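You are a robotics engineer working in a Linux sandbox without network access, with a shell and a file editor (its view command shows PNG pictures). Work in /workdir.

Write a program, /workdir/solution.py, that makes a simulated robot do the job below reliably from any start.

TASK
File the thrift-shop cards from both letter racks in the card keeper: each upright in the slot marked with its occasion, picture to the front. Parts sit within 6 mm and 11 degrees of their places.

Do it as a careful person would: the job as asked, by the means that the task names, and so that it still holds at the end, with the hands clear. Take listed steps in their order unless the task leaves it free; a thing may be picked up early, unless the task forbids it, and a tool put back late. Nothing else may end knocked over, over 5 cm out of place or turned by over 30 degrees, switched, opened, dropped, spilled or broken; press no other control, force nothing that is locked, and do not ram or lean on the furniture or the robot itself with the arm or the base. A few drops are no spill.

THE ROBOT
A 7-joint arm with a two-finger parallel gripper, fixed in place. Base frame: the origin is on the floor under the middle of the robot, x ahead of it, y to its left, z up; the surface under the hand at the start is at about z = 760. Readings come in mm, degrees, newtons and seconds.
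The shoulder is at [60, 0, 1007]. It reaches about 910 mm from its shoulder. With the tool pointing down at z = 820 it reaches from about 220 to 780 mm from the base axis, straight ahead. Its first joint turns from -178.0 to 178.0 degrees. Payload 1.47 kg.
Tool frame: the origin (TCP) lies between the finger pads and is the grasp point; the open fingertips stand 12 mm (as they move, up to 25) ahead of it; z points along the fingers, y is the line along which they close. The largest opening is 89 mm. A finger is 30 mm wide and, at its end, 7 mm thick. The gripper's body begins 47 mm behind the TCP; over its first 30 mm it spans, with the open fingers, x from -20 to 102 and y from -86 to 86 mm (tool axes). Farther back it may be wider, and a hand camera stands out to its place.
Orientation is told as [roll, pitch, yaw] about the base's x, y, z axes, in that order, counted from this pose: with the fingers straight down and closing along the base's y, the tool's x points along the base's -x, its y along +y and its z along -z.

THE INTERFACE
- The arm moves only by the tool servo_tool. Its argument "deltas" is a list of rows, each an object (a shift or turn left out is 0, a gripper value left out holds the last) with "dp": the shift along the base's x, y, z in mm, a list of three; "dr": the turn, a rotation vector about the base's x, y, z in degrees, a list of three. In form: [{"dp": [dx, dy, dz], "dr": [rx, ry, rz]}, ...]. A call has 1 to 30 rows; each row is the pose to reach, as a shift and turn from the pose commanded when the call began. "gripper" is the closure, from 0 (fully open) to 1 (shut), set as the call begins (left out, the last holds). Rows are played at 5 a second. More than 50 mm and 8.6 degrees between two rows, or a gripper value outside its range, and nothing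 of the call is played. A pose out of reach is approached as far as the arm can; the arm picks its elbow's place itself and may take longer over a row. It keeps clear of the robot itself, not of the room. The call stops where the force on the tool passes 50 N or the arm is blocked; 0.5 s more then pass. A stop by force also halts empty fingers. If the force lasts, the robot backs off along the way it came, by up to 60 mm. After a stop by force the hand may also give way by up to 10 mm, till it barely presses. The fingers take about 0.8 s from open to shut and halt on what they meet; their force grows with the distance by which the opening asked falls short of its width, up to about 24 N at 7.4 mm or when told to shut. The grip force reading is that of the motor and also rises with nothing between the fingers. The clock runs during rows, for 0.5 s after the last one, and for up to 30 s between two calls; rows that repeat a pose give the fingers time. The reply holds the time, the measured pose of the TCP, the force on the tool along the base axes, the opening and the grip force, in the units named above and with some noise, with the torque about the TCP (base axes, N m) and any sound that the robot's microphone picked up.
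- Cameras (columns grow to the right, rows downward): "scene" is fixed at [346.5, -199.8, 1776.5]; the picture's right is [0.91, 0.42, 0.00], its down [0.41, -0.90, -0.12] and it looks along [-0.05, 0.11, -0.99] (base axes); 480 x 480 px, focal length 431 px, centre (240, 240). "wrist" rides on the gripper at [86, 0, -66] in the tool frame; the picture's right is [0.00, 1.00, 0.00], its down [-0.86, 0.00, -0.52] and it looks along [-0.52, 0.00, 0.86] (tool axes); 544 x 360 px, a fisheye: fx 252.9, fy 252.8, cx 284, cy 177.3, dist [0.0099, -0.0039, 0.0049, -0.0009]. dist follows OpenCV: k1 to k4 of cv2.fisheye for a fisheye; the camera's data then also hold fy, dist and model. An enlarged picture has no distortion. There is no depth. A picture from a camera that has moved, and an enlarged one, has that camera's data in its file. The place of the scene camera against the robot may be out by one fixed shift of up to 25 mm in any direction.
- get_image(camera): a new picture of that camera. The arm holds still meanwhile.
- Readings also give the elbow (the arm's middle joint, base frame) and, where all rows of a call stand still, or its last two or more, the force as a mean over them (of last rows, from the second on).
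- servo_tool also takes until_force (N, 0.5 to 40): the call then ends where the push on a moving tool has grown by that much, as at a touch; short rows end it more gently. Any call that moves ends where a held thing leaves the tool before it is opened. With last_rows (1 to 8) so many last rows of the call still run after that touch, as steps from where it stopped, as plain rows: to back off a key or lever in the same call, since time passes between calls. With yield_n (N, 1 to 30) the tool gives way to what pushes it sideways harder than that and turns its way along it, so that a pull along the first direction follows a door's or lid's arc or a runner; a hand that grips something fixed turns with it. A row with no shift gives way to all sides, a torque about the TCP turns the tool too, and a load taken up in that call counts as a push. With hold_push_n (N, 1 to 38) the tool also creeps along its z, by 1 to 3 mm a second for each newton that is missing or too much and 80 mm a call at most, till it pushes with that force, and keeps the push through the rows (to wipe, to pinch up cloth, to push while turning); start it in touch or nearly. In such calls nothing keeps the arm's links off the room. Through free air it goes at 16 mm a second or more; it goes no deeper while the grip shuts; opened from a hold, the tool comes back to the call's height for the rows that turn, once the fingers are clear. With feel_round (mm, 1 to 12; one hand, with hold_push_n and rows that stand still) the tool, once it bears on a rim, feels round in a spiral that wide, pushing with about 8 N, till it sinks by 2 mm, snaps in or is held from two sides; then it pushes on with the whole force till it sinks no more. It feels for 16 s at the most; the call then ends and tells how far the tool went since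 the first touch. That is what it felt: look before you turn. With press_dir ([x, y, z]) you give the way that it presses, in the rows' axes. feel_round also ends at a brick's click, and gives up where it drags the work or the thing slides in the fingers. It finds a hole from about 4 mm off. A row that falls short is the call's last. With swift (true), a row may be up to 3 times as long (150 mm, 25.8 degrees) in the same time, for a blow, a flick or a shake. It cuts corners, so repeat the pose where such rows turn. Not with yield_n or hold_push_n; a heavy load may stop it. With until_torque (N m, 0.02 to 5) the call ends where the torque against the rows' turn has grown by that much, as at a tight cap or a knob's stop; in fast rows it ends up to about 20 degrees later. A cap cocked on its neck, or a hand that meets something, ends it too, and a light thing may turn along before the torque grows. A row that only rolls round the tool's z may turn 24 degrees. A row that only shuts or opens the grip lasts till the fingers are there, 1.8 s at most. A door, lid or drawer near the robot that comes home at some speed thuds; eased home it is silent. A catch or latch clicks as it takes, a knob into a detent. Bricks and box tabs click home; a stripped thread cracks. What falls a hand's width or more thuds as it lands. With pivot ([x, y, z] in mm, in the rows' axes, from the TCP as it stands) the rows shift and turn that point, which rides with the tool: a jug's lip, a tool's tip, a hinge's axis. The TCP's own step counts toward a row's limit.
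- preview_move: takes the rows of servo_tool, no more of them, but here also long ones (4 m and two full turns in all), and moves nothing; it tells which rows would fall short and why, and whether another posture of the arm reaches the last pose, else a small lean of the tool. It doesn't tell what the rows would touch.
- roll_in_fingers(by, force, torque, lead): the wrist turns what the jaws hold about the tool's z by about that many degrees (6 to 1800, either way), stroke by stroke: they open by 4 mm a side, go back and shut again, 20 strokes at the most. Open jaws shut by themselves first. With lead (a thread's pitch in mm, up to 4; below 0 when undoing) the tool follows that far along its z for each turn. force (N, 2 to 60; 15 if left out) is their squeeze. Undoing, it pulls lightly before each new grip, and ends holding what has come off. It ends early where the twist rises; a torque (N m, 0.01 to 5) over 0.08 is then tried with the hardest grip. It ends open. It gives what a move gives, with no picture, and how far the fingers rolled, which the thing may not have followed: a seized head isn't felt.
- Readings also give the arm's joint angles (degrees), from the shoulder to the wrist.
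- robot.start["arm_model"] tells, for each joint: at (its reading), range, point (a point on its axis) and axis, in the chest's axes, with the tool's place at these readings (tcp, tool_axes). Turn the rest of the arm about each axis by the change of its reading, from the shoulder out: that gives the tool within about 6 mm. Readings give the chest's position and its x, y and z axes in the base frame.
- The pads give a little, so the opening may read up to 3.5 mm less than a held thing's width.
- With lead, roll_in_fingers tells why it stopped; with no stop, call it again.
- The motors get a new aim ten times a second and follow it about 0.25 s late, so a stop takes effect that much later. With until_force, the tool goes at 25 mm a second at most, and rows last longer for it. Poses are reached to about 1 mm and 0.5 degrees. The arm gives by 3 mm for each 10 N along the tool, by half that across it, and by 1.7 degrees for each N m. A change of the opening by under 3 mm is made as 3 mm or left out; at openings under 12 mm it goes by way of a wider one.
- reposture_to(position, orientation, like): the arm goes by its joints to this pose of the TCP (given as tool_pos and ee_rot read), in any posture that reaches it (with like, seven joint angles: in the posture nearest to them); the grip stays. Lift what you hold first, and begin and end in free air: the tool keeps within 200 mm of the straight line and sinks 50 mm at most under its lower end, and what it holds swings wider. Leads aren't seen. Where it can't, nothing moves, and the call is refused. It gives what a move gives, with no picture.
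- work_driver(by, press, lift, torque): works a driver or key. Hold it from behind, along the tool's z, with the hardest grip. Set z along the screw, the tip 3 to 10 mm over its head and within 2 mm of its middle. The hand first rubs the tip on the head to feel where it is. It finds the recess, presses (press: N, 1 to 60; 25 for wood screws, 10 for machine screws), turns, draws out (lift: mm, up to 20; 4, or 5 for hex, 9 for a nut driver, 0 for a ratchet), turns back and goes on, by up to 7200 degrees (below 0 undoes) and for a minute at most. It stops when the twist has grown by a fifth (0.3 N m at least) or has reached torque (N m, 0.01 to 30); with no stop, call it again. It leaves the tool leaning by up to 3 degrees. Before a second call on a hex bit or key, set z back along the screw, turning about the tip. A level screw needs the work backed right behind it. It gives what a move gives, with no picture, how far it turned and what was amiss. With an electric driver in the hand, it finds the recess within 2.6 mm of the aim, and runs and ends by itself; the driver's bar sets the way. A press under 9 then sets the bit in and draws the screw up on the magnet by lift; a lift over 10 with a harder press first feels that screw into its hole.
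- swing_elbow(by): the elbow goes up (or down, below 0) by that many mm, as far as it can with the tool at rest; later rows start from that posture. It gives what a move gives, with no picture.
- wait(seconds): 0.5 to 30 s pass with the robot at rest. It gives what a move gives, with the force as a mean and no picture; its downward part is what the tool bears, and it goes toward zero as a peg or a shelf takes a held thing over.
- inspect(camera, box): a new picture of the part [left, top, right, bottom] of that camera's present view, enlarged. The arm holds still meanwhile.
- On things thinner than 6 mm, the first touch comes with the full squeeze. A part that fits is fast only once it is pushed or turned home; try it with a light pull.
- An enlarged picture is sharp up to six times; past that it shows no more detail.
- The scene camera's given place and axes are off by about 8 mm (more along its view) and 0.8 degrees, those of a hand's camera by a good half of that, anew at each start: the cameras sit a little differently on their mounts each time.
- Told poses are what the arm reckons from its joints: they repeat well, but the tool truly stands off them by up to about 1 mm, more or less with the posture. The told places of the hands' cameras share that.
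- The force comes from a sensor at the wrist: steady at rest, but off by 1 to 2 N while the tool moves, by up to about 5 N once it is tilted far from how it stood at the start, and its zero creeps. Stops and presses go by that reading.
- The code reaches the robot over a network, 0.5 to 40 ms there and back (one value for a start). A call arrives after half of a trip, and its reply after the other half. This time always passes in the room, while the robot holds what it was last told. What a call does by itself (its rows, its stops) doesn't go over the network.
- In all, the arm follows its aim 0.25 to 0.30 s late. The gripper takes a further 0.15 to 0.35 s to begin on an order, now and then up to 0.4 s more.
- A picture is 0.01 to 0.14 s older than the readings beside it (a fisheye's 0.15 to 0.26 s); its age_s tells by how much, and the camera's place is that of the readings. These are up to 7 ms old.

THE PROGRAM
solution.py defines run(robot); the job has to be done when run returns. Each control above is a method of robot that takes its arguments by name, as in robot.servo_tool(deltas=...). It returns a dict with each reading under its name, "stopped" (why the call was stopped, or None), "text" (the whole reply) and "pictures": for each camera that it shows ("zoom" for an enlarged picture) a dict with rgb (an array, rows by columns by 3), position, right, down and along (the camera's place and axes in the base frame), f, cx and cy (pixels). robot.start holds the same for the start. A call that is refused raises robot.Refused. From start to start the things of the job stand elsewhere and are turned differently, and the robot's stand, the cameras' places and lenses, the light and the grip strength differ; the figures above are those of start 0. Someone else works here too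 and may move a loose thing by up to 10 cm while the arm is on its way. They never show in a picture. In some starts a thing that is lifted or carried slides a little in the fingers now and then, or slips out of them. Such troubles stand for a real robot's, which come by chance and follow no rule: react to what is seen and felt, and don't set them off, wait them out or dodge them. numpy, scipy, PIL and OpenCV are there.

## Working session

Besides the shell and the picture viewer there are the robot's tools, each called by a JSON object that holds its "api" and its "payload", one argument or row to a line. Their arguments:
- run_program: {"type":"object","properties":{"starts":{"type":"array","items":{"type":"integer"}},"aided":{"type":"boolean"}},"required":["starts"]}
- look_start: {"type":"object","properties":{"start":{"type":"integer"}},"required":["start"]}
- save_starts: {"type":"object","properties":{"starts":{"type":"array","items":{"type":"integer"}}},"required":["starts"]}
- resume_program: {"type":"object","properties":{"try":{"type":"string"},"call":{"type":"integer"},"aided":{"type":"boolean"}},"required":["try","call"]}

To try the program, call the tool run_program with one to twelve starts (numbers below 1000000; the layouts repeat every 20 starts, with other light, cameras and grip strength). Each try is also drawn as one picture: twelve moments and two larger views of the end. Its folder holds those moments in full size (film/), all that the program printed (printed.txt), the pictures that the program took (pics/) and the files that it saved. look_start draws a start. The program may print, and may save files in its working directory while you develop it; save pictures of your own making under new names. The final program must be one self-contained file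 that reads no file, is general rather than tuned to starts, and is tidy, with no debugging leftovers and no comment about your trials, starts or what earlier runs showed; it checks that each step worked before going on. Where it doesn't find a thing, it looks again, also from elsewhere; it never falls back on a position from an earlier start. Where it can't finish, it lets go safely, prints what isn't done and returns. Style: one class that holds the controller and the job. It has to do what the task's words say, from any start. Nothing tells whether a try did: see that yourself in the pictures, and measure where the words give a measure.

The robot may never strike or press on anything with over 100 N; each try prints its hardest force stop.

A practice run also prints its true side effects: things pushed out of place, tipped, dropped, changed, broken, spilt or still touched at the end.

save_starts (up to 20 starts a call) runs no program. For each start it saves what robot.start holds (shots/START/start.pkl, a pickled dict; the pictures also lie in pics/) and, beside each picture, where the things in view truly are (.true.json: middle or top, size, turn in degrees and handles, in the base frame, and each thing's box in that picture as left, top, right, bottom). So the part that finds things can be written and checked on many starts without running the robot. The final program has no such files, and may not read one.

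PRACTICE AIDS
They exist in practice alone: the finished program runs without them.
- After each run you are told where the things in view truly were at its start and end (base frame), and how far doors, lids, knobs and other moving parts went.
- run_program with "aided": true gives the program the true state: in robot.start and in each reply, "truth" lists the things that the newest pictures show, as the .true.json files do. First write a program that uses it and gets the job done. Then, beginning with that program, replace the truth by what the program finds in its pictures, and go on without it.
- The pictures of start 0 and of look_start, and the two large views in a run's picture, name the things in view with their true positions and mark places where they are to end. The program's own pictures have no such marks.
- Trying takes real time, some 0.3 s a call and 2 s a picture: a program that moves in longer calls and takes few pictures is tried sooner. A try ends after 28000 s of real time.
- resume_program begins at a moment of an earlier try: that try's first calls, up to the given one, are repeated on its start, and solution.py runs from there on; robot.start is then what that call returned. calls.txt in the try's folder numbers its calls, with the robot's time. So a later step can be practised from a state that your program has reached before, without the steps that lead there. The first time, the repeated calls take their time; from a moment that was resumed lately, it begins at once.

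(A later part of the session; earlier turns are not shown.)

```bash
cd /workdir && sed -n 1,480p dev/main.py
```

```text
"""Files the greeting cards from the letter racks in the card keeper.

The wrist camera is first calibrated on the red arrows of the keeper's labels.
Cards are found by their white edges and named by their faces. Each is pinched
at the top, drawn straight out of its rack and lowered into its slot. A card
that slips is found by its outline and taken up again; where it can't be held
by its top, it is stood on a corner in a free slot and gripped anew.

Poses are 4 x 4 matrices in mm. The axes of a card, a slot or the keeper point
to the back, to the left and up; a card's origin is the middle of its foot.
"""
import contextlib
import itertools

import cv2
import numpy as np
from scipy.optimize import least_squares, linear_sum_assignment
from scipy.spatial.transform import Rotation

CARD_WIDTH, CARD_HEIGHT = 89.0, 127.0
MIDDLE = np.array([0, 0, CARD_HEIGHT / 2])
CORNERS = MIDDLE + np.array([(0, -1, -1), (0, 1, -1), (0, 1, 1), (0, -1, 1)]) * (0, CARD_WIDTH / 2, CARD_HEIGHT / 2)
RIM = np.linspace(CORNERS, np.roll(CORNERS, -1, 0), 14, axis=1)[:, 1:-1]
SHEET = np.linspace(np.linspace(CORNERS[0], CORNERS[1], 23), np.linspace(CORNERS[3], CORNERS[2], 23), 33).reshape(-1, 3)
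FACE = np.array([[(0, left, up) for left in np.arange(-39, 40, 1.5)] for up in np.arange(21, 124, 1.5)])
BACK_MARK = np.linalg.norm(FACE - (0, 0, 28), axis=2) < 5   # where a card's blank back has the maker's mark
TITLE_WIDTH, TITLE_HEIGHT, TITLE_DROP = 80, 12, 15   # a title's box; its middle under the top edge
RACK_TOPS = 132.0 + 6.0 * np.arange(6)   # top edges of racked cards, over the table
RACK_PITCH = 30.0
RACK_SEARCH = 190                        # how far about a place a rack is looked for
RACK_PLACES = ((-40, 280), (0, 330), (-60, 420), (120, 300))   # where to look, behind and beside the keeper
RACK_LEAN = 12.0                         # how far a racked card's top leans back
KNOCKED_LEAN, KNOCKED_ANGLE = -19.0, -9.0   # that of a card knocked forward, in mm and degrees
RACK_DEPTH = 22.0                        # how deep a card stands in a rack's slot

TABLE_Z = 760.0
KEEPER_HEIGHT = 32.3                     # the labels over the table
KEEPER_DEPTH = 24.3                      # the labels over a slot's floor
SLOT_LENGTH = 96.0
SLOTS = np.array([[30.0 * row - 75, 52.5 * side, -KEEPER_DEPTH] for side in (1, -1) for row in range(6)])
ARROWS = np.array([[back, np.sign(left) * 106.3, 0] for back, left, _ in SLOTS])
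OUTLINE = np.array([[back, left, 0] for back in (-93, 93) for left in (-158, 158)], float)
STANCES = (0, 25, 45, 60, 72, 108, 120, 135, 155, 180)   # turns in its plane at which a card stands in a slot

FULL_OPENING, PICK_OPENING, RELEASE_OPENING, NUDGE_OPENING = 89.0, 18.0, 13.0, 8.0
PAD_SIDE, FINGER_TIP = 14.0, 22.5        # tool x of a pad's side, tool z of a finger's end
GRIP_DEPTH = 11.0                        # the TCP under a card's top edge
GRIPS = ((0, 0), (22, 0), (22, 8), (22, 15), (25, 20))   # mm off the middle, degrees of slant
TIPS = (0, -2.5, -5)                     # degrees that a racked card may be tipped forward to gain reach
SURE_MERIT = 5.0                         # a grasp of a fallen card with room and area to spare
DRAW = 45.0                              # the straight pull that frees a card
CARRY_HEIGHT = RACK_TOPS[-1] + 22        # a carried card's foot over the table
SWING_HEIGHT = CARRY_HEIGHT + 140        # the TCP over the table where a held card can turn freely
REACH = 632.0                            # shoulder to wrist, with a margin
MOST_LEAN = 25                           # degrees that the tool may lean to gain reach
WIDE_VIEWS = ((110, 0), (0, 90), (0, 0), (0, -90), (-70, -70), (-130, 0), (-70, 70))   # behind and beside a place
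CLOSE_VIEWS = ((150, 0), (60, 70), (0, -70), (-80, 60), (-150, 0))
TOOL_DOWN = np.diag([-1.0, 1.0, -1.0])
# The hand as prisms open to the back: least x, most x, half width, its growth with the opening, most z.
FINGERS = ((-15, 15, 6.5, 0.5, FINGER_TIP), (-15, 15, 12.5, 0.5, 12), (-15, 15, 19, 0.5, -20))
BODY = ((-8, 8, 38, 0.5, -33), (-8, 8, 53, 0.5, -41), (-30, 30, 53, 0, -46), (-60, 42, 55, 0, -76),
        (0, 108, 22, 0, -52), (-90, 90, 90, 0, -195))

#TABLES#


class CardFiler:
    """The robot's controller and the job."""

    def __init__(self, robot):
        self.robot = robot
        self.reading = robot.start
        self.aim = self.tool()
        self.shoulder = np.add(robot.start["chest position"], robot.start["arm_model"]["point"][1])
        self.lens = robot.start["pictures"]["wrist"]
        self.mount = np.linalg.inv(self.tool()) @ self.told_pose(self.lens)
        self.mount_error = np.eye(4)
        self.keeper = None
        self.slot_of = {}
        self.racks = {}      # for each side, the seats of its rack's slots
        self.racked = {}     # for each side, the seats that still hold a card
        self.faces = {}
        self.filed = set()
        self.strays = {}     # where a fallen card was last seen
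        self.parked = {}     # where a card was stood to be gripped anew
        self.disturbed = False   # whether a filed card may have been touched since it was checked
        self.random = np.random.default_rng(0)

    # ---------------------------------------------------------------- geometry

    @staticmethod
    def pose(position=(0, 0, 0), turn=(0, 0, 0)):
        """A pose from a position and a rotation vector in degrees."""
        matrix = np.eye(4)
        matrix[:3, :3] = Rotation.from_rotvec(turn, degrees=True).as_matrix()
        matrix[:3, 3] = position
        return matrix

    @staticmethod
    def apply(pose, points):
        return np.asarray(points, float) @ pose[:3, :3].T + pose[:3, 3]

    @staticmethod
    def spread(poses, points):
        """The points at each of many poses."""
        return np.einsum("nij,...j->n...i", poses[:, :3], np.insert(points, 3, 1, axis=-1))

    @staticmethod
    def unit(vectors):
        return vectors / (np.linalg.norm(vectors, axis=-1, keepdims=True) + 1e-9)

    @staticmethod
    def heading(pose):
        return np.degrees(np.arctan2(pose[1, 0], pose[0, 0]))

    def raised(self, pose, by):
        return self.pose((0, 0, by)) @ pose

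    def turned(self, pose, pivot, turn):
        return self.pose(pivot, turn) @ self.pose(-np.asarray(pivot)) @ pose

    def bearing(self, pose):
        """The direction from the shoulder to a pose, in degrees."""
        x, y, _ = pose[:3, 3] - self.shoulder
        return np.degrees(np.arctan2(y, x))

    def stretch(self, tool):
        """How far the wrist is from the shoulder at this pose of the tool."""
        flange = self.apply(tool, (0, 0, -247)) - self.shoulder
        along = flange @ tool[:3, 2]
        return np.hypot(along, np.sqrt(max(flange @ flange - along ** 2, 0)) - 76)

    def pulled_in(self, tool, reach):
        """The pose, shifted toward the robot as far as the reach needs."""
        inward = self.pose(self.unit((self.shoulder - tool[:3, 3]) * (1, 1, 0)))
        for _ in range(500):
            if self.stretch(tool) <= reach:
                break
            tool = inward @ tool
        return tool

    def within_reach(self, tool, pivot, reach=REACH):
        """The pose, leant toward the robot about the pivot as far as the reach needs."""
        x, y, _ = pivot - self.shoulder
        axis = np.array([y, -x, 0]) / np.hypot(x, y)
        for lean in range(MOST_LEAN + 1):
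            leant = self.turned(tool, pivot, axis * lean)
            if self.stretch(leant) <= reach:
                break
        return self.pulled_in(leant, reach)

    def grip_pose(self, side, offset=0, slant=0):
        """The tool in a card's axes, with the camera on its left (1) or right (-1)."""
        upright = self.pose((0, side * offset, CARD_HEIGHT - GRIP_DEPTH), (-side * slant, 0, 0))
        upright[:3, :3] = upright[:3, :3] @ [[0, side, 0], [side, 0, 0], [0, 0, -1]]
        return upright

    def at_height(self, pose, over_table):
        return self.raised(pose, self.keeper[2, 3] - KEEPER_HEIGHT + over_table - pose[2, 3])

    # ------------------------------------------------------------------ motion

    def tool(self):
        matrix = self.pose(self.reading["tool_pos"])
        matrix[:3, :3] = Rotation.from_euler("xyz", self.reading["ee_rot"], degrees=True).as_matrix() @ TOOL_DOWN
        return matrix

    def path(self, target, step):
        """Poses from the present aim to the target, turning the way the last joint allows."""
        start = self.aim
        spin = (self.heading(target) - self.heading(start) + 180) % 360 - 180
        swing = (self.bearing(target) - self.bearing(start) + 180) % 360 - 180
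        joint = self.reading["joint angles"][6] + swing - spin
        if abs(joint) > 180:
            spin += 360 * np.sign(joint)
        rest = start[:3, :3].T @ self.pose(turn=(0, 0, -spin))[:3, :3] @ target[:3, :3]
        rest = Rotation.from_matrix(rest).as_rotvec(degrees=True)
        shift = target[:3, 3] - start[:3, 3]
        count = int(np.ceil(max(np.linalg.norm(shift) / step, (abs(spin) + np.linalg.norm(rest)) / 8, 1)))
        reach, poses = max(REACH, self.stretch(start), self.stretch(target)) + 2, []
        for share in np.arange(1, count + 1) / count:
            pose = self.pose(turn=(0, 0, spin * share)) @ start @ self.pose(turn=rest * share)
            pose[:3, 3] = start[:3, 3] + shift * share
            poses.append(self.pulled_in(pose, reach))
        return poses

    def rows(self, poses):
        """Poses as shifts and turns from the present aim; a turn may grow past half a round."""
        rows, turn = [], np.zeros(3)
        for pose in poses:
            short = Rotation.from_matrix(pose[:3, :3] @ self.aim[:3, :3].T).as_rotvec(degrees=True)
            turn = min((short, short - 360 * self.unit(short)), key=lambda way: np.linalg.norm(way - turn))
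            rows.append({"dp": (pose[:3, 3] - self.aim[:3, 3]).tolist(), "dr": turn.tolist()})
        return rows

    def play(self, poses, **options):
        """Plays poses as rows; tells whether nothing stopped them."""
        for first in range(0, len(poses), 22):
            chunk = poses[first:first + 22]
            self.reading = self.robot.servo_tool(deltas=self.rows(chunk), **options)
            self.aim = chunk[-1]
            if self.reading["stopped"] or self.distance(self.aim) > 8:
                self.aim = self.tool()
                return False
        return True

    def distance(self, pose):
        """How far the tool is from a pose, at the TCP or at a held card's foot."""
        points = [(0, 0, 0), (CARD_WIDTH / 2, 0, CARD_HEIGHT)]
        return np.linalg.norm(self.apply(pose, points) - self.apply(self.tool(), points), axis=1).max()

    def move(self, target, step=40, **options):
        """Goes straight to a pose and comes to rest; tells whether it got there."""
        for _ in range(3):
            if self.play(self.path(target, step) + [target] * 2, **options):
                if self.distance(target) < 1.5:
                    return True
                self.aim = self.tool()
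            elif any(cause in (self.reading["stopped"] or "") for cause in ("force", "left the tool", "outside")):
                return False
            step = min(step, 15)
        return self.distance(target) < 4

    def travel(self, target, **options):
        """Takes the empty hand to a pose, passing over the cards."""
        if np.linalg.norm(target[:2, 3] - self.aim[:2, 3]) > 90:
            for end in (self.aim, target):
                rise = TABLE_Z + RACK_TOPS[-1] + 60 - end[2, 3]
                if rise > 0:
                    above = self.raised(end, rise)
                    self.move(self.within_reach(above, self.apply(above, (0, 0, FINGER_TIP))))
        return self.move(target, **options)

    def above(self, tool):
        """The pose over this one at which the hand and a card in it can turn freely."""
        high = self.at_height(tool, SWING_HEIGHT)
        return self.within_reach(high, high[:3, 3], REACH - 30)

    def reaches(self, *poses):
        """Tells whether the arm can come down from above through these poses."""
        way = self.path(self.above(poses[0]), 40)[::-3][::-1]
        return "would fall short" not in self.robot.preview_move(deltas=self.rows([*way, *poses]))

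    def camera_side(self):
        """The side of the cards on which the camera comes with the least turn of the wrist."""
        return 1 if self.reading["joint angles"][6] < 0 else -1

    def untwist(self, target):
        """Takes the raised, empty hand to a high pose by the joints if the arm has become twisted."""
        if max(map(abs, self.reading["joint angles"][2:5:2])) < 45:
            return
        angles = Rotation.from_matrix(target[:3, :3] @ TOOL_DOWN).as_euler("xyz", degrees=True)
        plain = [self.bearing(target), 10, 0, 85, 0, 85, -90 * self.camera_side()]
        with contextlib.suppress(self.robot.Refused):
            self.reading = self.robot.reposture_to(position=target[:3, 3].tolist(), orientation=angles.tolist(),
                                                   like=[float(angle) for angle in plain])
            self.aim = target

    def set_opening(self, opening):
        self.play([self.aim] * 4, gripper=1 - opening / FULL_OPENING)

    def holding(self):
        return 0.25 < self.reading["opening"] < 3

    # ----------------------------------------------------------------- pictures

    @staticmethod
    def told_pose(picture):
        matrix = np.eye(4)
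        axes = np.stack([picture["right"], picture["down"], picture["along"]], 1)
        matrix[:3, :3] = Rotation.from_matrix(axes).as_matrix()
        matrix[:3, 3] = picture["position"]
        return matrix

    def view(self, picture, error):
        """A picture with its camera's pose and with maps of its whiteness, unlikeness to wood and slopes."""
        rgb = np.asarray(picture["rgb"], np.float32)
        level = np.log(cv2.GaussianBlur(rgb, (0, 0), 0.6) + 10)
        dy, dx = np.gradient(level, axis=(0, 1))
        slopes = cv2.GaussianBlur(np.dstack([(dx * dx).sum(2), (dx * dy).sum(2), (dy * dy).sum(2)]), (0, 0), 0.8)
        told = self.told_pose(picture)
        return dict(picture, rgb=rgb, level=level, white=level.min(2), cool=level[..., 2] - level[..., 0],
                    slopes=slopes, told=told, pose=told @ error)

    @staticmethod
    def project(view, points):
        local = (np.asarray(points, float) - view["pose"][:3, 3]) @ view["pose"][:3, :3]
        x, y, z = np.moveaxis(local, -1, 0)
        if view.get("model") == "fisheye":
            radius = np.maximum(np.hypot(x, y), 1e-9)
            angle = np.arctan2(radius, z)
            scale = angle * np.polyval([*view["dist"][::-1], 1], angle ** 2) / radius
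        else:
            scale = 1 / np.maximum(z, 1e-3)
        return np.stack([view["cx"] + view["f"] * x * scale, view["cy"] + view.get("fy", view["f"]) * y * scale], -1)

    @staticmethod
    def sample(image, pixels):
        """The image at an array of pixel places; its border lasts outward."""
        count, depth = pixels.size // 2, image.shape[2:]
        grid = np.resize(np.clip(pixels, -9, 9999).astype(np.float32) - 0.5, (count // 1000 + 1, 1000, 2))
        values = cv2.remap(image, grid, None, cv2.INTER_LINEAR, borderMode=cv2.BORDER_REPLICATE)
        return values.reshape(-1, *depth)[:count].reshape(*pixels.shape[:-1], *depth)

    def flatten(self, view, frame, rows, columns, channel="rgb"):
        """The plane z = 0 of a frame as seen in a view: rows along its x, columns along its y."""
        grid = np.stack(np.broadcast_arrays(rows[:, None], columns[None, :], 0), -1)
        return self.sample(view[channel], self.project(view, self.apply(frame, grid)))

    def look(self, points, margin=12):
        """An enlarged wrist picture of these points."""
        pixels = self.project(dict(self.lens, pose=self.tool() @ self.mount @ self.mount_error), points)
        size = np.array(self.lens["rgb"].shape[1::-1])
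        low = np.clip(pixels.min(0) - margin, 0, size - 40)
        high = np.clip(pixels.max(0) + margin, low + 40, size)
        reply = self.robot.inspect(camera="wrist", box=[int(edge) for edge in (*low, *high)])
        return self.view(reply["pictures"]["zoom"], self.mount_error)

    def overlook(self, frame, yaw, height, tilt=0):
        """A tool pose from which the camera, above a frame's origin, has that in clear view."""
        tool = self.pose((0, 0, height), (0, 0, yaw))
        tool[:3, :3] = tool[:3, :3] @ TOOL_DOWN
        tool = tool @ self.pose((0.27 * (height + 66) - 86, 0, 0))
        tool = frame @ self.turned(tool, np.zeros(3), tool[:3, 1] * tilt)
        return self.within_reach(tool, self.apply(tool, (0, 0, FINGER_TIP)))

    # ------------------------------------------------------------------- keeper

    def match_keeper(self, view, centre, headings, span, cell):
        """The best fit of a pale-ended, slotted wooden block: its score and pose."""
        back, left = np.meshgrid(np.arange(-90, 91, cell), np.arange(-156, 157, cell), indexing="ij")
        wood = (abs(left) < 103).astype(np.float32)
        slot = wood * np.exp(-(((back + 90) % 30 - 15) / 3.5) ** 2) * (abs(left) > 5)
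        light = (1 - 0.3 * wood - 0.4 * slot).astype(np.float32)
        axis = np.arange(-span, span + 1, cell, dtype=float)
        best = (-1, None)
        for heading in headings:
            frame = self.pose(centre, (0, 0, heading))
            flat = self.flatten(view, frame, axis, axis)
            total = flat.sum(2) + 30
            score = (cv2.matchTemplate(total, light, cv2.TM_CCOEFF_NORMED)
                     + cv2.matchTemplate((flat[..., 0] - flat[..., 2]) / total, wood, cv2.TM_CCOEFF_NORMED)) / 2
            _, top, _, (column, row) = cv2.minMaxLoc(score)
            if top > best[0]:
                best = (top, frame @ self.pose((axis[row] + 90, axis[column] + 156, 0)))
        return best

    def find_arrows(self, view, keeper, which):
        """Those of the labels' red arrows that show near their places: indices and pixels."""
        axis = np.arange(-11, 11.1, 0.25)
        found, pixels = [], []
        for index in which:
            frame = keeper @ self.pose(ARROWS[index])
            patch = self.flatten(view, frame, axis, axis)
            paper = patch[patch[..., 2] >= np.percentile(patch[..., 2], 75)].mean(0)
            red = (patch / (paper + 1)) @ np.float32([1, -2, 1])
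            _, peak, _, (column, row) = cv2.minMaxLoc(cv2.GaussianBlur(red, (0, 0), 4))
            near = np.hypot(axis[:, None] - axis[row], axis[None, :] - axis[column]) < 5
            weight = np.clip(red - 0.4 * peak, 0, None) * near
            if peak > 0.15 and 8 < np.count_nonzero(weight) / 16 < 45 and max(abs(axis[[row, column]])) < 8.5:
                middle = np.array([weight.sum(1) @ axis, weight.sum(0) @ axis, 0]) / weight.sum()
                found.append(index)
                pixels.append(self.project(view, self.apply(frame, middle)))
        return found, np.reshape(pixels, (-1, 2))

    def sight_keeper(self, guess, yaw, height, tilt=0, shift=0):
        """Looks at the keeper from above: the view, the keeper's seeming pose and its arrows."""
        self.travel(self.overlook(guess @ self.pose((shift, 0, 0)), yaw, height, tilt))
        view = self.look(self.apply(guess, OUTLINE), margin=25)
        _, seen = self.match_keeper(view, guess[:3, 3], self.heading(guess) + np.arange(-6, 6.1, 1.5), 220, 2)
        return (view, seen, *self.find_arrows(view, seen, range(len(ARROWS))))

    def keeper_guesses(self):
        """Likely poses of the keeper, from the fixed camera and from ever new places of the hand."""
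        pictures = self.robot.start["pictures"]
        for bearing in (None, 0, 45, -45, 90):
            if bearing is not None:
                spot = self.pose(turn=(0, 0, bearing)) @ self.pose((450, 0, TABLE_Z))
                self.travel(self.overlook(spot, 180, 360))
                pictures = {name: self.robot.get_image(camera=name)["pictures"][name] for name in pictures}
            matches = [self.match_keeper(self.view(picture, np.eye(4)), (400, 100, TABLE_Z + KEEPER_HEIGHT),
                                         np.arange(-90, 90, 4.5), 750, 3) for picture in pictures.values()]
            for score, pose in sorted(matches, key=lambda match: -match[0]):
                if score > 0.45:
                    facing = np.cos(np.radians(self.heading(pose) - self.bearing(pose))) > 0
                    yield pose if facing else pose @ self.pose(turn=(0, 0, 180))

    def calibrate(self, guess, sights):
        """Fits the keeper's pose and the camera's true mount to the arrows; tells whether they fit."""
        def poses(values):
            return self.pose(values[:3], values[3:6]), guess @ self.pose(values[6:9], (0, 0, values[9]))

        def misfit(values):
            error, keeper = poses(values)
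            arrows = [(self.project(dict(view, pose=view["told"] @ error), self.apply(keeper, ARROWS[found]))
                       - pixels).ravel() for view, _, found, pixels in sights]
            return np.concatenate([*arrows, np.full(16, keeper[2, 3] - KEEPER_HEIGHT - TABLE_Z)])

        fit = least_squares(misfit, np.zeros(10), loss="soft_l1", f_scale=0.5)
        if np.median(abs(fit.fun)) > 1:
            return False
        self.mount_error, self.keeper = poses(fit.x)
        return True

    def label_print(self, view, index):
        """How much ink lies along a label's word, from its first letter to its last."""
        back, left, _ = ARROWS[index]
        frame = self.keeper @ self.pose((back, np.sign(left) * 131.5, 0), (0, 0, 180))
        view = dict(view, pose=view["told"] @ self.mount_error)
        grey = self.flatten(view, frame, np.arange(-9, 9, 0.25), np.arange(-22.5, 22.5, 0.25))[..., 1]
        paper = np.maximum(cv2.blur(cv2.dilate(grey, np.ones((25, 25))), (25, 25)), 1)
        ink = np.clip(0.85 - grey / paper, 0, None)
        rows = np.nonzero(ink.mean(1) >= 0.25 * ink.mean(1).max())[0]
        word = cv2.resize(ink[rows[0]:rows[-1] + 1], (LABEL_SIZE[1], LABEL_SIZE[0]), interpolation=cv2.INTER_AREA)
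        return word / max(word.max(), 1e-6)

    @staticmethod
    def decode(digits, shape):
        return np.array([int(digit, 16) for digit in digits], float).reshape(shape) / 15

    @staticmethod
    def likeness(one, other):
        one, other = one - one.mean(), other - other.mean()
        return (one * other).sum() / (np.linalg.norm(one) * np.linalg.norm(other) + 1e-9)

    def read_labels(self, views):
        """Gives each occasion the slot whose label names it; tells whether all could be read."""
        names = list(LABELS)
        prints = [[self.label_print(view, index) for view in views] for index in range(len(SLOTS))]
        scores = np.array([[max(self.likeness(seen, self.decode(LABELS[name], LABEL_SIZE)) for seen in label)
                            for label in prints] for name in names])
        rows, slots = linear_sum_assignment(-scores)
        self.slot_of = {names[row]: slot for row, slot in zip(rows, slots)}
        return scores[rows, slots].min() > 0.4

    def find_keeper(self):
        """Finds the keeper, calibrates the camera on it and reads its labels."""
        self.set_opening(FULL_OPENING)
        for guess in self.keeper_guesses():
            turn = -self.camera_side()
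            sights = []
            for yaw, height, tilt, shift in ((90, 270, 0, -70), (90, 190, 0, 60), (180, 200, 0, 0),
                                             (270, 270, 0, -70), (270, 190, 0, 60), (270, 220, 20, 0)):
                sight = self.sight_keeper(guess, turn * yaw, height, tilt, shift)
                if len(sight[2]) >= 6:
                    sights.append(sight)
                    guess = sight[1]
                elif not sights:
                    break
            if len(sights) >= 4 and self.calibrate(guess, sights) and self.read_labels([s[0] for s in sights]):
                return True
        return False

    def check_keeper(self, side):
        """Updates the keeper's pose from the arrows on one side; tells whether they were there."""
        which = np.nonzero(ARROWS[:, 1] * side > 0)[0]
        guess = self.keeper
        view = self.look(self.apply(guess, ARROWS[which]), margin=20)
        found, pixels = self.find_arrows(view, guess, which)
        if len(found) < 5:
            view = self.look(self.apply(guess, 1.6 * OUTLINE))
            _, guess = self.match_keeper(view, guess[:3, 3], self.heading(guess) + np.arange(-30, 31, 1.5), 300, 2)
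            found, pixels = self.find_arrows(view, guess, which)
        if len(found) < 5:
            return False

        def shifted(values):
            return guess @ self.pose((values[0], values[1], 0), (0, 0, values[2]))

        fit = least_squares(lambda values: (self.project(view, self.apply(shifted(values), ARROWS[found]))
                                            - pixels).ravel(), np.zeros(3), loss="soft_l1")
        self.keeper = shifted(fit.x)
        return True

    def return_to_keeper(self):
        """Takes the empty hand back over the keeper and looks whether that has moved."""
        self.move(self.above(self.aim))
        for side in (self.camera_side(), -self.camera_side()):
            home = self.overlook(self.keeper @ self.pose((0, side * 50, 0)), -90 * side, 270)
            self.untwist(home)
```

```bash
cd /workdir && sed -n 480,900p dev/main.py
```

```text
            self.untwist(home)
            self.travel(home, gripper=0.0)
            if self.check_keeper(side):
                return

    # -------------------------------------------------------------------- cards

    @staticmethod
    def soften(contrast):
        return contrast / (abs(contrast) + 0.15)

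    def edge_profile(self, view, starts, ends, count, channel="white"):
        """How much like a card's white edge each line is along its length, from -1 to 1."""
        points = starts[:, None] + np.linspace(0, 1, count)[:, None] * (ends - starts)[:, None]
        pixels = self.project(view, points)
        along = pixels[:, -1] - pixels[:, 0]
        across = self.unit(along)[:, ::-1] * (1, -1)
        width = np.maximum(1.2 * view["f"] / np.linalg.norm(points - view["pose"][:3, 3], axis=-1), 2)
        middle, one, other = (self.sample(view[channel], pixels + sign * width[..., None] * across[:, None])
                              for sign in (0, 1, -1))
        return (self.soften(middle - one) + self.soften(middle - other)) / 2

    def edge_map(self, flats, angle, back):
        """How well all views agree on a card's top edge at this angle, about a place this far back."""
        square = np.float32([[0, 0], [0, 100], [100, 0]])
        source = self.apply(self.pose(turn=(0, 0, angle)), np.c_[square - RACK_SEARCH + (back, 0), np.zeros(3)])
        warp = cv2.getAffineTransform(np.float32(source[:, 1::-1] + len(flats[0]) // 2), square[:, ::-1].copy())
        scores = []
        for flat in flats:
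            image = cv2.warpAffine(flat, warp, (2 * RACK_SEARCH + 1,) * 2, borderMode=cv2.BORDER_REPLICATE)
            image = cv2.blur(image, (5, 1))
            ridge = self.soften(image - np.maximum(np.roll(image, 2, 0), np.roll(image, -2, 0)))
            ridge = cv2.dilate(np.maximum(ridge, 0), np.ones((2, 1)))
            scores.append(cv2.blur(ridge, (int(CARD_WIDTH), 1), borderType=cv2.BORDER_CONSTANT))
        return cv2.dilate((np.min(scores, 0) + np.mean(scores, 0)) / 2, np.ones((3, 1)))

    def match_rack(self, views, place):
        """The best fit of a rack's stair of top edges: for each step its score and its middle's pose."""
        axis = np.arange(-RACK_SEARCH - 100, RACK_SEARCH + 101, dtype=float)
        levels = [self.at_height(place, top) for top in RACK_TOPS]
        backs = RACK_PITCH * (np.arange(len(levels)) - (len(levels) - 1) / 2)
        flats = [[self.flatten(view, level, axis, axis, "white") for view in views] for level in levels]
        grid = np.concatenate(np.meshgrid(axis[100:-100], axis[100:-100], 0, indexing="ij"), 2)
        best = (-1, [])
        for angle in np.arange(-44, 45, 2.0):
            turn = self.pose(turn=(0, 0, angle))
            maps = np.array([self.edge_map(flat, angle, back) for flat, back in zip(flats, backs)])
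            offset = abs(self.apply(np.linalg.inv(self.keeper) @ place @ turn, grid))
            total = np.clip(maps - 0.2, 0, None).sum(0) * ((offset[..., 0] > 150) | (offset[..., 1] > 190))
            row, column = np.unravel_index(np.argmax(total), total.shape)
            if total[row, column] > best[0]:
                middle = turn @ self.pose(grid[row, column] - (0.5, 0, 0))
                best = (total[row, column], [(score, level @ middle @ self.pose((back, 0, 0)))
                                             for score, level, back in zip(maps[:, row, column], levels, backs)])
        self.note("rack", np.array([score for score, _ in best[1]]), best[1][0][1])
        return best[1]

    def survey(self, place, side):
        """Looks for a rack about a place: for each step, from the front, its score and its card's top edge."""
        level = self.at_height(place, RACK_TOPS.mean())
        views = []
        for shift in (70, -10, -90):
            self.travel(self.overlook(level @ self.pose((shift, 0, 0)), -90 * side, 170), gripper=0.0)
            views.append(self.look(self.apply(level, [(-150, 0, 0), (150, 0, 0), (0, -130, 0), (0, 130, 0)])))
        steps = self.match_rack(views, level)
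        if sum(score > 0.35 for score, _ in steps) > (side in self.racks):
            self.racks[side] = [top @ self.pose((-RACK_LEAN, 0, -CARD_HEIGHT)) for _, top in steps]
            self.racked[side] = [seat for seat, (score, _) in zip(self.racks[side], steps) if score > 0.2]
        return steps

    def fit_card(self, views, top, side, play):
        """Fits a card's top and near side edge, the last view being edge-on: its pose and how plain its top is."""
        def lines(values):
            back, left = values.T[:2]
            yaw, tilt = np.radians(values.T[2:])
            middle = np.stack([back, left, 0 * back], 1)
            half = np.stack([-np.sin(yaw), np.cos(yaw), 0 * yaw], 1) * side * CARD_WIDTH / 2
            down = -np.stack([np.sin(tilt) * np.cos(yaw), np.sin(tilt) * np.sin(yaw), np.cos(tilt)], 1)
            ends = (middle - 0.9 * half, middle + 0.9 * half, middle + half + 2 * down, middle + half + 85 * down)
            return [self.apply(top, end) for end in ends]

        def scores(values):
            a, b, c, d = lines(values)
            return np.array([[self.edge_profile(view, a, b, 40).mean(1), self.edge_profile(view, c, d, 40).mean(1)]
                             for view in views])

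        best = np.zeros(4)
        for edge, first_view, spans, steps in ((0, 0, (play, 0, 4, 0), (0.4, 1, 0.5, 1)),
                                               (0, -1, (1.5, 0, 1, 0), (0.1, 1, 0.2, 1)),
                                               (1, 0, (0, 8, 0, 10), (1, 0.4, 1, 0.2))):
            axes = [np.arange(-span, span + step / 2, step) for span, step in zip(spans, steps)]
            values = best + np.stack(np.meshgrid(*axes), -1).reshape(-1, 4)
            best = values[np.argmax(scores(values)[first_view:, edge].sum(0))]
        card = (top @ self.pose((*best[:2], 0), (0, 0, best[2])) @ self.pose(turn=(0, best[3], 0))
                @ self.pose((0, 0, -CARD_HEIGHT)))
        self.note("fit", best, scores(best[None])[..., 0])
        return card, scores(best[None])[-1, 0, 0]

    def top_of(self, card):
        return self.pose(self.apply(card, (0, 0, CARD_HEIGHT)), (0, 0, self.heading(card)))

    def read_title(self, view, card):
        """The occasion that a card's title names and how far left the title lies, or None."""
        def letters(image):
            return np.float32(image - cv2.blur(image, (61, 1)))

        frame = card @ self.pose((-0.5, 0, CARD_HEIGHT - TITLE_DROP), (0, 90, 0))
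        rows, columns = (np.arange(-half, half, 0.25) + 0.125 for half in (TITLE_HEIGHT / 2 + 4, TITLE_WIDTH / 2 + 10))
        face = np.log(self.flatten(view, frame, rows, -columns) + 10).mean(2)
        face = letters(cv2.GaussianBlur(face, (0, 0), 3.5))
        matches = []
        for name, digits in TITLES.items():
            title = cv2.resize(self.decode(digits, TITLE_SIZE), (4 * TITLE_WIDTH, 4 * TITLE_HEIGHT),
                               interpolation=cv2.INTER_CUBIC)
            _, score, _, (column, _) = cv2.minMaxLoc(cv2.matchTemplate(face, letters(title), cv2.TM_CCOEFF_NORMED))
            matches.append((score, name, 10 - column / 4))
        (score, name, left), (rival, _, _) = sorted(matches, reverse=True)[:2]
        self.note("title", name, np.array([score, rival, left]))
        return (name, left) if score > max(0.55, rival + 0.08) else None

    def find_pinch(self):
        """Where the held card's white top edge passes between the black fingers, or None."""
        tool = self.tool()
        line = np.linspace(*self.apply(tool, [(PAD_SIDE, 0, FINGER_TIP + 3), (PAD_SIDE, 0, -20)]), 182)
        view = self.look(line, margin=30)
        shifts = np.arange(-2.5, 2.6, 0.1)[:, None, None] * tool[:3, 1]
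        white = cv2.blur(self.sample(view["white"], self.project(view, line + shifts)), (1, 7)).max(0)
        drop = np.convolve(white, np.repeat([-1, 1], 4) / 4, "valid")
        self.note("pinch", drop.max())
        return line[np.argmax(drop) + 4] if drop.max() > 0.3 else None

    def find_foot(self, card, side):
        """Where the held card's side edge ends against the keeper's wood, or None."""
        corner = self.apply(card, (0, side * CARD_WIDTH / 2, 0))
        sight = corner - (self.tool() @ self.mount @ self.mount_error)[:3, 3]
        along = sight * (sight @ card[:3, 2]) / (sight @ sight) - card[:3, 2]
        line = corner + np.linspace(-22, 22, 177)[:, None] * self.unit(along)
        view = self.look(line, margin=15)
        grid = line[:, None] + np.arange(-5, 5.1, 0.15)[:, None] * card[:3, 0]
        cool = cv2.blur(self.sample(view["cool"], self.project(view, grid)), (3, 3))
        cool -= np.percentile(cool, 30, axis=1, keepdims=True)
        peaks = cool[:, 12:-12].max(1)
        level = (np.percentile(peaks[:40], 25) + np.median(peaks[-12:])) / 2
        run = np.cumsum(self.soften(peaks - min(level, 0.22)))
        end = np.argmax(run)
        self.note("foot", run.max(), end, level)
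        if run.max() < 5 or not 16 < end < 165:
            return None
        weight = np.clip(cool[end - 12:end].mean(0) - peaks[end - 12:end].mean() / 2, 0, None)[12:-12]
        return weight @ grid[end, 12:-12] / weight.sum(), view

    def measure_hold(self, grip, side):
        """How far the held card has turned in the fingers and the tool's pose on it, or None."""
        tool = self.tool()
        pinch, foot = self.find_pinch(), self.find_foot(tool @ np.linalg.inv(grip), side)
        if pinch is None or foot is None:
            return None
        tip, view = foot

        def moved(values):
            slide, twist, skew = values
            return self.pose((0, 0, slide)) @ self.turned(grip, grip[:3, 3], (twist, skew, 0))

        def misfit(values):
            card = tool @ np.linalg.inv(moved(values))
            corner = self.apply(card, (0, side * CARD_WIDTH / 2, 0))
            return [*(self.project(view, corner) - self.project(view, tip)),
                    self.apply(np.linalg.inv(card), pinch)[2] - CARD_HEIGHT]

        fit = least_squares(misfit, np.zeros(3))
        self.note("hold", fit.x)
        return abs(fit.x[1]), moved(fit.x)

    def note(self, *items):
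        pass

    # ------------------------------------------------------------- fallen cards

    def ground(self, points):
        """The height of what lies under each point: table, keeper, racks or the things behind them."""
        blocks = [(self.keeper, OUTLINE[-1, :2]), (self.keeper @ self.pose((440, 0, 90)), (200, 900))]
        blocks += [(self.raised(seat, RACK_DEPTH), (16, 54)) for rack in self.racks.values() for seat in rack]
        heights = [np.where((abs(self.apply(np.linalg.inv(top), points)[..., :2]) < half).all(-1), top[2, 3], TABLE_Z)
                   for top, half in blocks]
        return np.max(heights, 0)

    def in_view(self, view, points, cards):
        """Which points lie in a view and neither on nor behind one of these cards."""
        pixels = self.project(view, points)
        seen = ((pixels > 0) & (pixels < view["rgb"].shape[1::-1])).all(-1)
        half = CORNERS[2] - MIDDLE + (4, 1, 1)
        for card in cards:
            eye, local = (self.apply(np.linalg.inv(card), at) - MIDDLE for at in (view["pose"][:3, 3], points))
            share = np.clip(eye[0] / (eye[0] - local[..., 0]), 0, 1)
            seen &= (abs(eye + share[..., None] * (local - eye)) > half).any(-1)
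        return seen

    def rate_lines(self, views, lines, cards):
        """How plainly the views show an edge along each row of points, hidden ones left aside."""
        total, clear = 0, lines[..., 2] > self.ground(lines) - 4
        for view in views:
            pixels = self.project(view, lines)
            x, y = np.moveaxis(self.unit(pixels[..., -1:, :] - pixels[..., :1, :]), -1, 0)
            xx, xy, yy = np.moveaxis(self.sample(view["slopes"], pixels), -1, 0)
            across = xx * y * y - 2 * xy * x * y + yy * x * x
            strength = self.soften(2 * np.sqrt(np.clip(across - 4 * (xx + yy - across), 0, None)))
            total += ((strength - 0.25) * clear * self.in_view(view, lines, cards)).mean(-1)
        return total / len(views)

    def rate_outlines(self, views, poses, cards):
        """How plainly the views show a card's outline at each of many poses."""
        rims = self.spread(poses, RIM)
        return self.rate_lines(views, rims, cards).mean(1) - (rims[..., 2].min((1, 2)) < TABLE_Z - 4)

    def in_plane(self, card, poses, play):
        """Which poses lie in a card's plane and mostly overlap it."""
        corners = self.spread(np.linalg.inv(card) @ poses, CORNERS) - MIDDLE
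        return (abs(corners[..., 0]).max(1) < play) & (np.linalg.norm(corners.mean(1), axis=1) < 50)

    def print_on(self, view, card):
        return self.sample(view["level"], self.project(view, self.apply(card, FACE)))

    def rate_face(self, image, seen, name):
        """How like an occasion's face the seen part of a print is."""
        def pattern(face):
            fine, coarse = (cv2.GaussianBlur(face * seen, (0, 0), size)
                            / (cv2.GaussianBlur(seen, (0, 0), size)[..., None] + 1e-6) for size in (1.2, 4))
            return (fine - coarse) * seen

        padded = np.pad(pattern(image), ((2, 2), (2, 2), (0, 0)))
        return cv2.matchTemplate(padded, pattern(self.faces[name]), cv2.TM_CCORR_NORMED).max() - 0.1

    def rate_back(self, image, seen):
        """How like a blank back with its mark the seen part of a print is."""
        dark, light = (cv2.morphologyEx(image, kind, np.ones((5, 5))).max(2)
                       for kind in (cv2.MORPH_BLACKHAT, cv2.MORPH_TOPHAT))
        tints = np.percentile((image[..., 0] - image[..., 2])[seen], (2, 98))
        clutter = 2 * np.percentile((dark + light)[seen], 95) + max(tints[1] - tints[0] - 0.35, 0)
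        return self.soften((dark * seen)[BACK_MARK].max() - clutter)

    def rate_print(self, views, card, name, cards):
        """How well the views show this occasion's face, or a back, on a card."""
        points = self.apply(card, FACE)
        clear, total, weights = points[..., 2] > self.ground(points) - 4, 0, 0.1
        for view in views:
            slant = self.unit(self.apply(np.linalg.inv(card), view["pose"][:3, 3]) - MIDDLE)[0]
            seen = cv2.erode(np.float32(clear & self.in_view(view, points, cards)), np.ones((5, 5)))
            weight = min(abs(slant), 0.4) * seen.mean() * (1 if slant < 0 else seen[BACK_MARK].mean() / 2)
            if weight > 0.01:
                image = self.print_on(view, card)
                total += weight * (self.rate_face(image, seen[..., None], name) if slant < 0
                                   else self.rate_back(image, seen > 0))
                weights += weight
        return total / weights

    def orient(self, views, card, name, cards):
        """Of the four poses that share a card's outline, the one that suits its print and its past: score and pose."""
        poses = np.array([card] + [card @ self.turned(np.eye(4), MIDDLE, turn) for turn in 180 * np.eye(3)])
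        scores = np.array([self.rate_print(views, pose, name, cards) for pose in poses])
        if name in self.parked:
            alike = (poses[:, :3, :3] * self.parked[name][:3, :3]).sum((1, 2)) > 2
            scores += 0.35 * (alike & self.in_plane(self.parked[name], poses, 16))
        return scores.max(), poses[np.argmax(scores)]

    def segment_rays(self, view):
        """The sight lines to both ends of a view's longest straight segments."""
        greys = [np.uint8(np.clip(60 * view["level"][..., channel] - 120, 0, 255)) for channel in (0, 2)]
        ends = np.concatenate([cv2.createLineSegmentDetector().detect(grey)[0] for grey in greys]).reshape(-1, 2, 2)
        ends = ends[np.argsort(-np.linalg.norm(ends[:, 1] - ends[:, 0], axis=1))[:200]] + 0.5
        return self.unit(np.insert(ends - (view["cx"], view["cy"]), 2, view["f"], axis=2)) @ view["pose"][:3, :3].T

    def find_lines(self, views, cards):
        """Straight edges in space that two views locate and the rest confirm, as pairs of ends."""
        sights = [(view["pose"][:3, 3], self.segment_rays(view)) for view in views]
        found = []
        for index, (eye, rays) in enumerate(sights):
            eyes = np.concatenate([np.tile(at, (len(seen), 1)) for at, seen in sights[:index] + sights[index + 1:]])
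            mates = np.concatenate([seen for _, seen in sights[:index] + sights[index + 1:]])
            normals = np.cross(mates[:, 0], mates[:, 1])
            depths = (normals * (eyes - eye)).sum(1)[:, None] / (np.einsum("aek,bk->abe", rays, normals) + 1e-12)
            ends = eye + depths[..., None] * rays[:, None]
            miss = np.linalg.norm(self.unit(ends.mean(2) - eyes) - mates.mean(1), axis=-1)
            length = np.linalg.norm(ends[:, :, 1] - ends[:, :, 0], axis=-1)
            likely = ((miss < 0.7 * np.linalg.norm(mates[:, 1] - mates[:, 0], axis=1)) & (12 < length) & (length < 135)
                      & (abs(ends[..., 2] - TABLE_Z - 95) < 100).all(-1))
            ends, segments = ends[likely], np.nonzero(likely)[0]
            scores = self.rate_lines(views, np.linspace(ends[:, 0], ends[:, 1], 10, axis=1)[:, 1:-1], cards)
            order = np.argsort(-scores)
            best = order[np.unique(segments[order], return_index=True)[1]]
            found.append(ends[best[scores[best] > 0.06]])
        return np.concatenate(found)

    def corner_poses(self, lines):
        """The poses of cards that have one of these lines for a side and another for an end."""
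        middles, ways = lines.mean(1), self.unit(lines[:, 1] - lines[:, 0])
        side, end = np.nonzero(abs(ways @ ways.T) < 0.07)
        gap = middles[end] - middles[side]
        up, left = (ways[line] * np.sign((gap * ways[line]).sum(1, keepdims=True)) for line in (side, end))
        back = self.unit(np.cross(up, left))
        poses = np.tile(np.eye(4), (len(gap), 1, 1))
        poses[:, :3, :3] = np.stack([back, np.cross(-up, back), -up], 2)
        local = np.einsum("ni,nij->nj", gap, poses[:, :3, :3])
        poses[:, :3, 3] = middles[side] - up * local[:, 2:] + poses[:, :3, 1] * CARD_WIDTH / 2
        return poses[(abs(local) < (2.5, CARD_WIDTH - 5, CARD_HEIGHT - 5)).all(1)]

    def fit_fallen(self, views, card, name, cards):
        """Fits a pose to a card's outline and print: its score and it."""
        for size in (2.5, 2, 1.5, 1, 0.7, 0.5, 0.3):
            steps = self.random.normal(0, size, (120, 6)) * (self.random.random((120, 6)) < 0.6)
            poses = np.array([card] + [card @ self.pose(MIDDLE + step[:3], step[3:]) @ self.pose(-MIDDLE)
                                       for step in steps])
            outlines = self.rate_outlines(views, poses, cards)
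            card = poses[np.argmax(outlines)]
        match, card = self.orient(views, card, name, cards)
        self.note("fallen", self.apply(card, MIDDLE), outlines.max(), match)
        return outlines.max() + match, card

    def look_around(self, point, height, points, shifts):
        """Pictures of some points from places about one."""
        back, left, _ = self.apply(np.linalg.inv(self.keeper), point)
        level = self.at_height(self.keeper @ self.pose((back, left, 0)), 70)
        yaw = -90 * self.camera_side()
        views = []
        for shift in shifts:
            self.travel(self.overlook(level @ self.pose((*shift, 0)), yaw, height), gripper=0.0)
            views.append(self.look(points, margin=8))
        return views

    def leaning(self, seat, leans):
        """A seat tipped back by each of these angles about the middle of its slot's depth."""
        return np.array([self.turned(seat, self.apply(seat, (0, 0, RACK_DEPTH / 2)), seat[:3, 1] * lean)
                         for lean in leans])

    def resting(self, turn, spare=0):
        """A card in a slot's axes, so turned in its plane that it rests on a corner and on the slot's end."""
        card = self.pose(turn=(turn, 0, 0))
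        corners = self.apply(card, CORNERS)
        low = np.argmin(corners[:, 2])
        way = np.sign(corners[:, 1].mean() - corners[low, 1])
        _, across, up = max(corners[[low - 1, low - 3]] - corners[low], key=lambda edge: way * edge[1])
        return self.pose((0, way * (SLOT_LENGTH / 2 - spare) - KEEPER_DEPTH * across / up, 0) - corners[low]) @ card

    def standing_cards(self, views):
        """The filed and the racked cards, each at the lean that the views show or else at its usual one."""
        cards, leans = [], np.arange(KNOCKED_ANGLE, 7.1, 0.5)
        for seats, usual in (([self.slot(name) for name in self.filed], 1), (sum(self.racked.values(), []), 6)):
            for seat in seats:
                poses = self.leaning(seat, leans)
                cards.append(poses[np.argmax(self.rate_outlines(views, poses, []) - abs(leans - usual) / 200)])
        return cards

    def fallen_guesses(self, views, name, cards):
        """The likeliest poses of a card other than the standing ones, each with its score."""
        rests = np.array([self.resting(sign * turn) for sign in (1, -1) for turn in np.arange(17, 76, 1.5)])
        poses = np.concatenate([self.corner_poses(self.find_lines(views, cards))]
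                               + [seat @ rests for index in self.free_slots()
                                  for seat in self.leaning(self.keeper @ self.pose(SLOTS[index]), range(-6, 7, 2))])
        for card in cards:
            poses = poses[~self.in_plane(card, poses, 4)]
        poses = poses[np.argsort(-self.rate_outlines(views, poses, []))[:5000]]
        outlines = self.rate_outlines(views, poses, cards)
        taken, guesses = [], []
        for index in np.argsort(-outlines):
            middle = self.apply(poses[index], MIDDLE)
            if len(guesses) < 50 and all(np.linalg.norm(middle - other) > 6 for other in taken):
                taken.append(middle)
                guesses.append((outlines[index] + self.orient(views, poses[index], name, cards)[0], index))
        return [self.fit_fallen(views, poses[index], name, cards) for _, index in sorted(guesses, reverse=True)[:5]]

    def settle(self, card):
        """A card that seems to lie all but flat on the ground, laid flat on it; any other stays."""
        middle = self.apply(card, MIDDLE)
        level = self.ground(middle) + 0.5
        if abs(self.apply(card, CORNERS)[:, 2] - level).max() > 5:
            return card
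        turn = np.degrees(np.cross(card[:3, 0], (0, 0, np.sign(card[2, 0]))))
        return self.raised(self.turned(card, middle, turn), level - middle[2])

    def find_fallen(self, name, point):
        """Looks for a card about a point: its pose and those of the standing cards, or None."""
        area = self.apply(self.pose((*point[:2], TABLE_Z + 70), (0, 0, self.heading(self.keeper))),
                          [(back, left, 0) for back in (-150, 150) for left in (-150, 150)])
        views = self.look_around(point, 260, area, WIDE_VIEWS)
        cards = self.standing_cards(views) + [card for other, card in self.strays.items() if other != name]
        for _, card in sorted(self.fallen_guesses(views, name, cards), key=lambda guess: -guess[0])[:3]:
            close = self.look_around(self.apply(card, MIDDLE), 160, self.apply(card, CORNERS), CLOSE_VIEWS)
            score, card = self.fit_fallen(close, card, name, cards)
            if score > 0.65:
                return self.settle(card), cards
        return None

    # ----------------------------------------------------------------- planning

    def slot(self, name):
        return self.keeper @ self.pose(SLOTS[self.slot_of[name]])

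    def free_slots(self):
        return sorted(set(range(len(SLOTS))) - {self.slot_of[name] for name in self.filed})

    def covered(self, name):
        """Tells whether a fallen card is in the way to this occasion's slot."""
        return any((abs(self.apply(np.linalg.inv(self.slot(name)) @ card, SHEET)[:, :2]) < (12, 48)).all(1).any()
                   for other, card in self.strays.items() if other != name)

    def seat_of(self, card):
        """Where a card that leans in a slot would stand upright in its middle; any other stays."""
        corners = self.apply(card, CORNERS)
        if abs(card[2, 0]) > 0.2 or (self.ground(corners) - corners[:, 2]).max() < RACK_DEPTH / 2:
            return card
        normal = self.unit(card[:3, 0] * (1, 1, 0))
        pivot = corners[np.argmin(corners[:, 2])] + self.uphill(card) * RACK_DEPTH / 2
        return self.turned(card, pivot, np.degrees(np.cross(card[:3, 0], normal)))

    def uphill(self, card):
        return self.unit((0, 0, 1) - card[2, 0] * card[:3, 0])

    def astride(self, card, seat, grip):
        """The grip's pose on the seat, shifted to where the card leans."""
        return self.pose(self.apply(card - seat, grip[:3, 3])) @ seat @ grip

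    def choose_grip(self, card, name, side):
```

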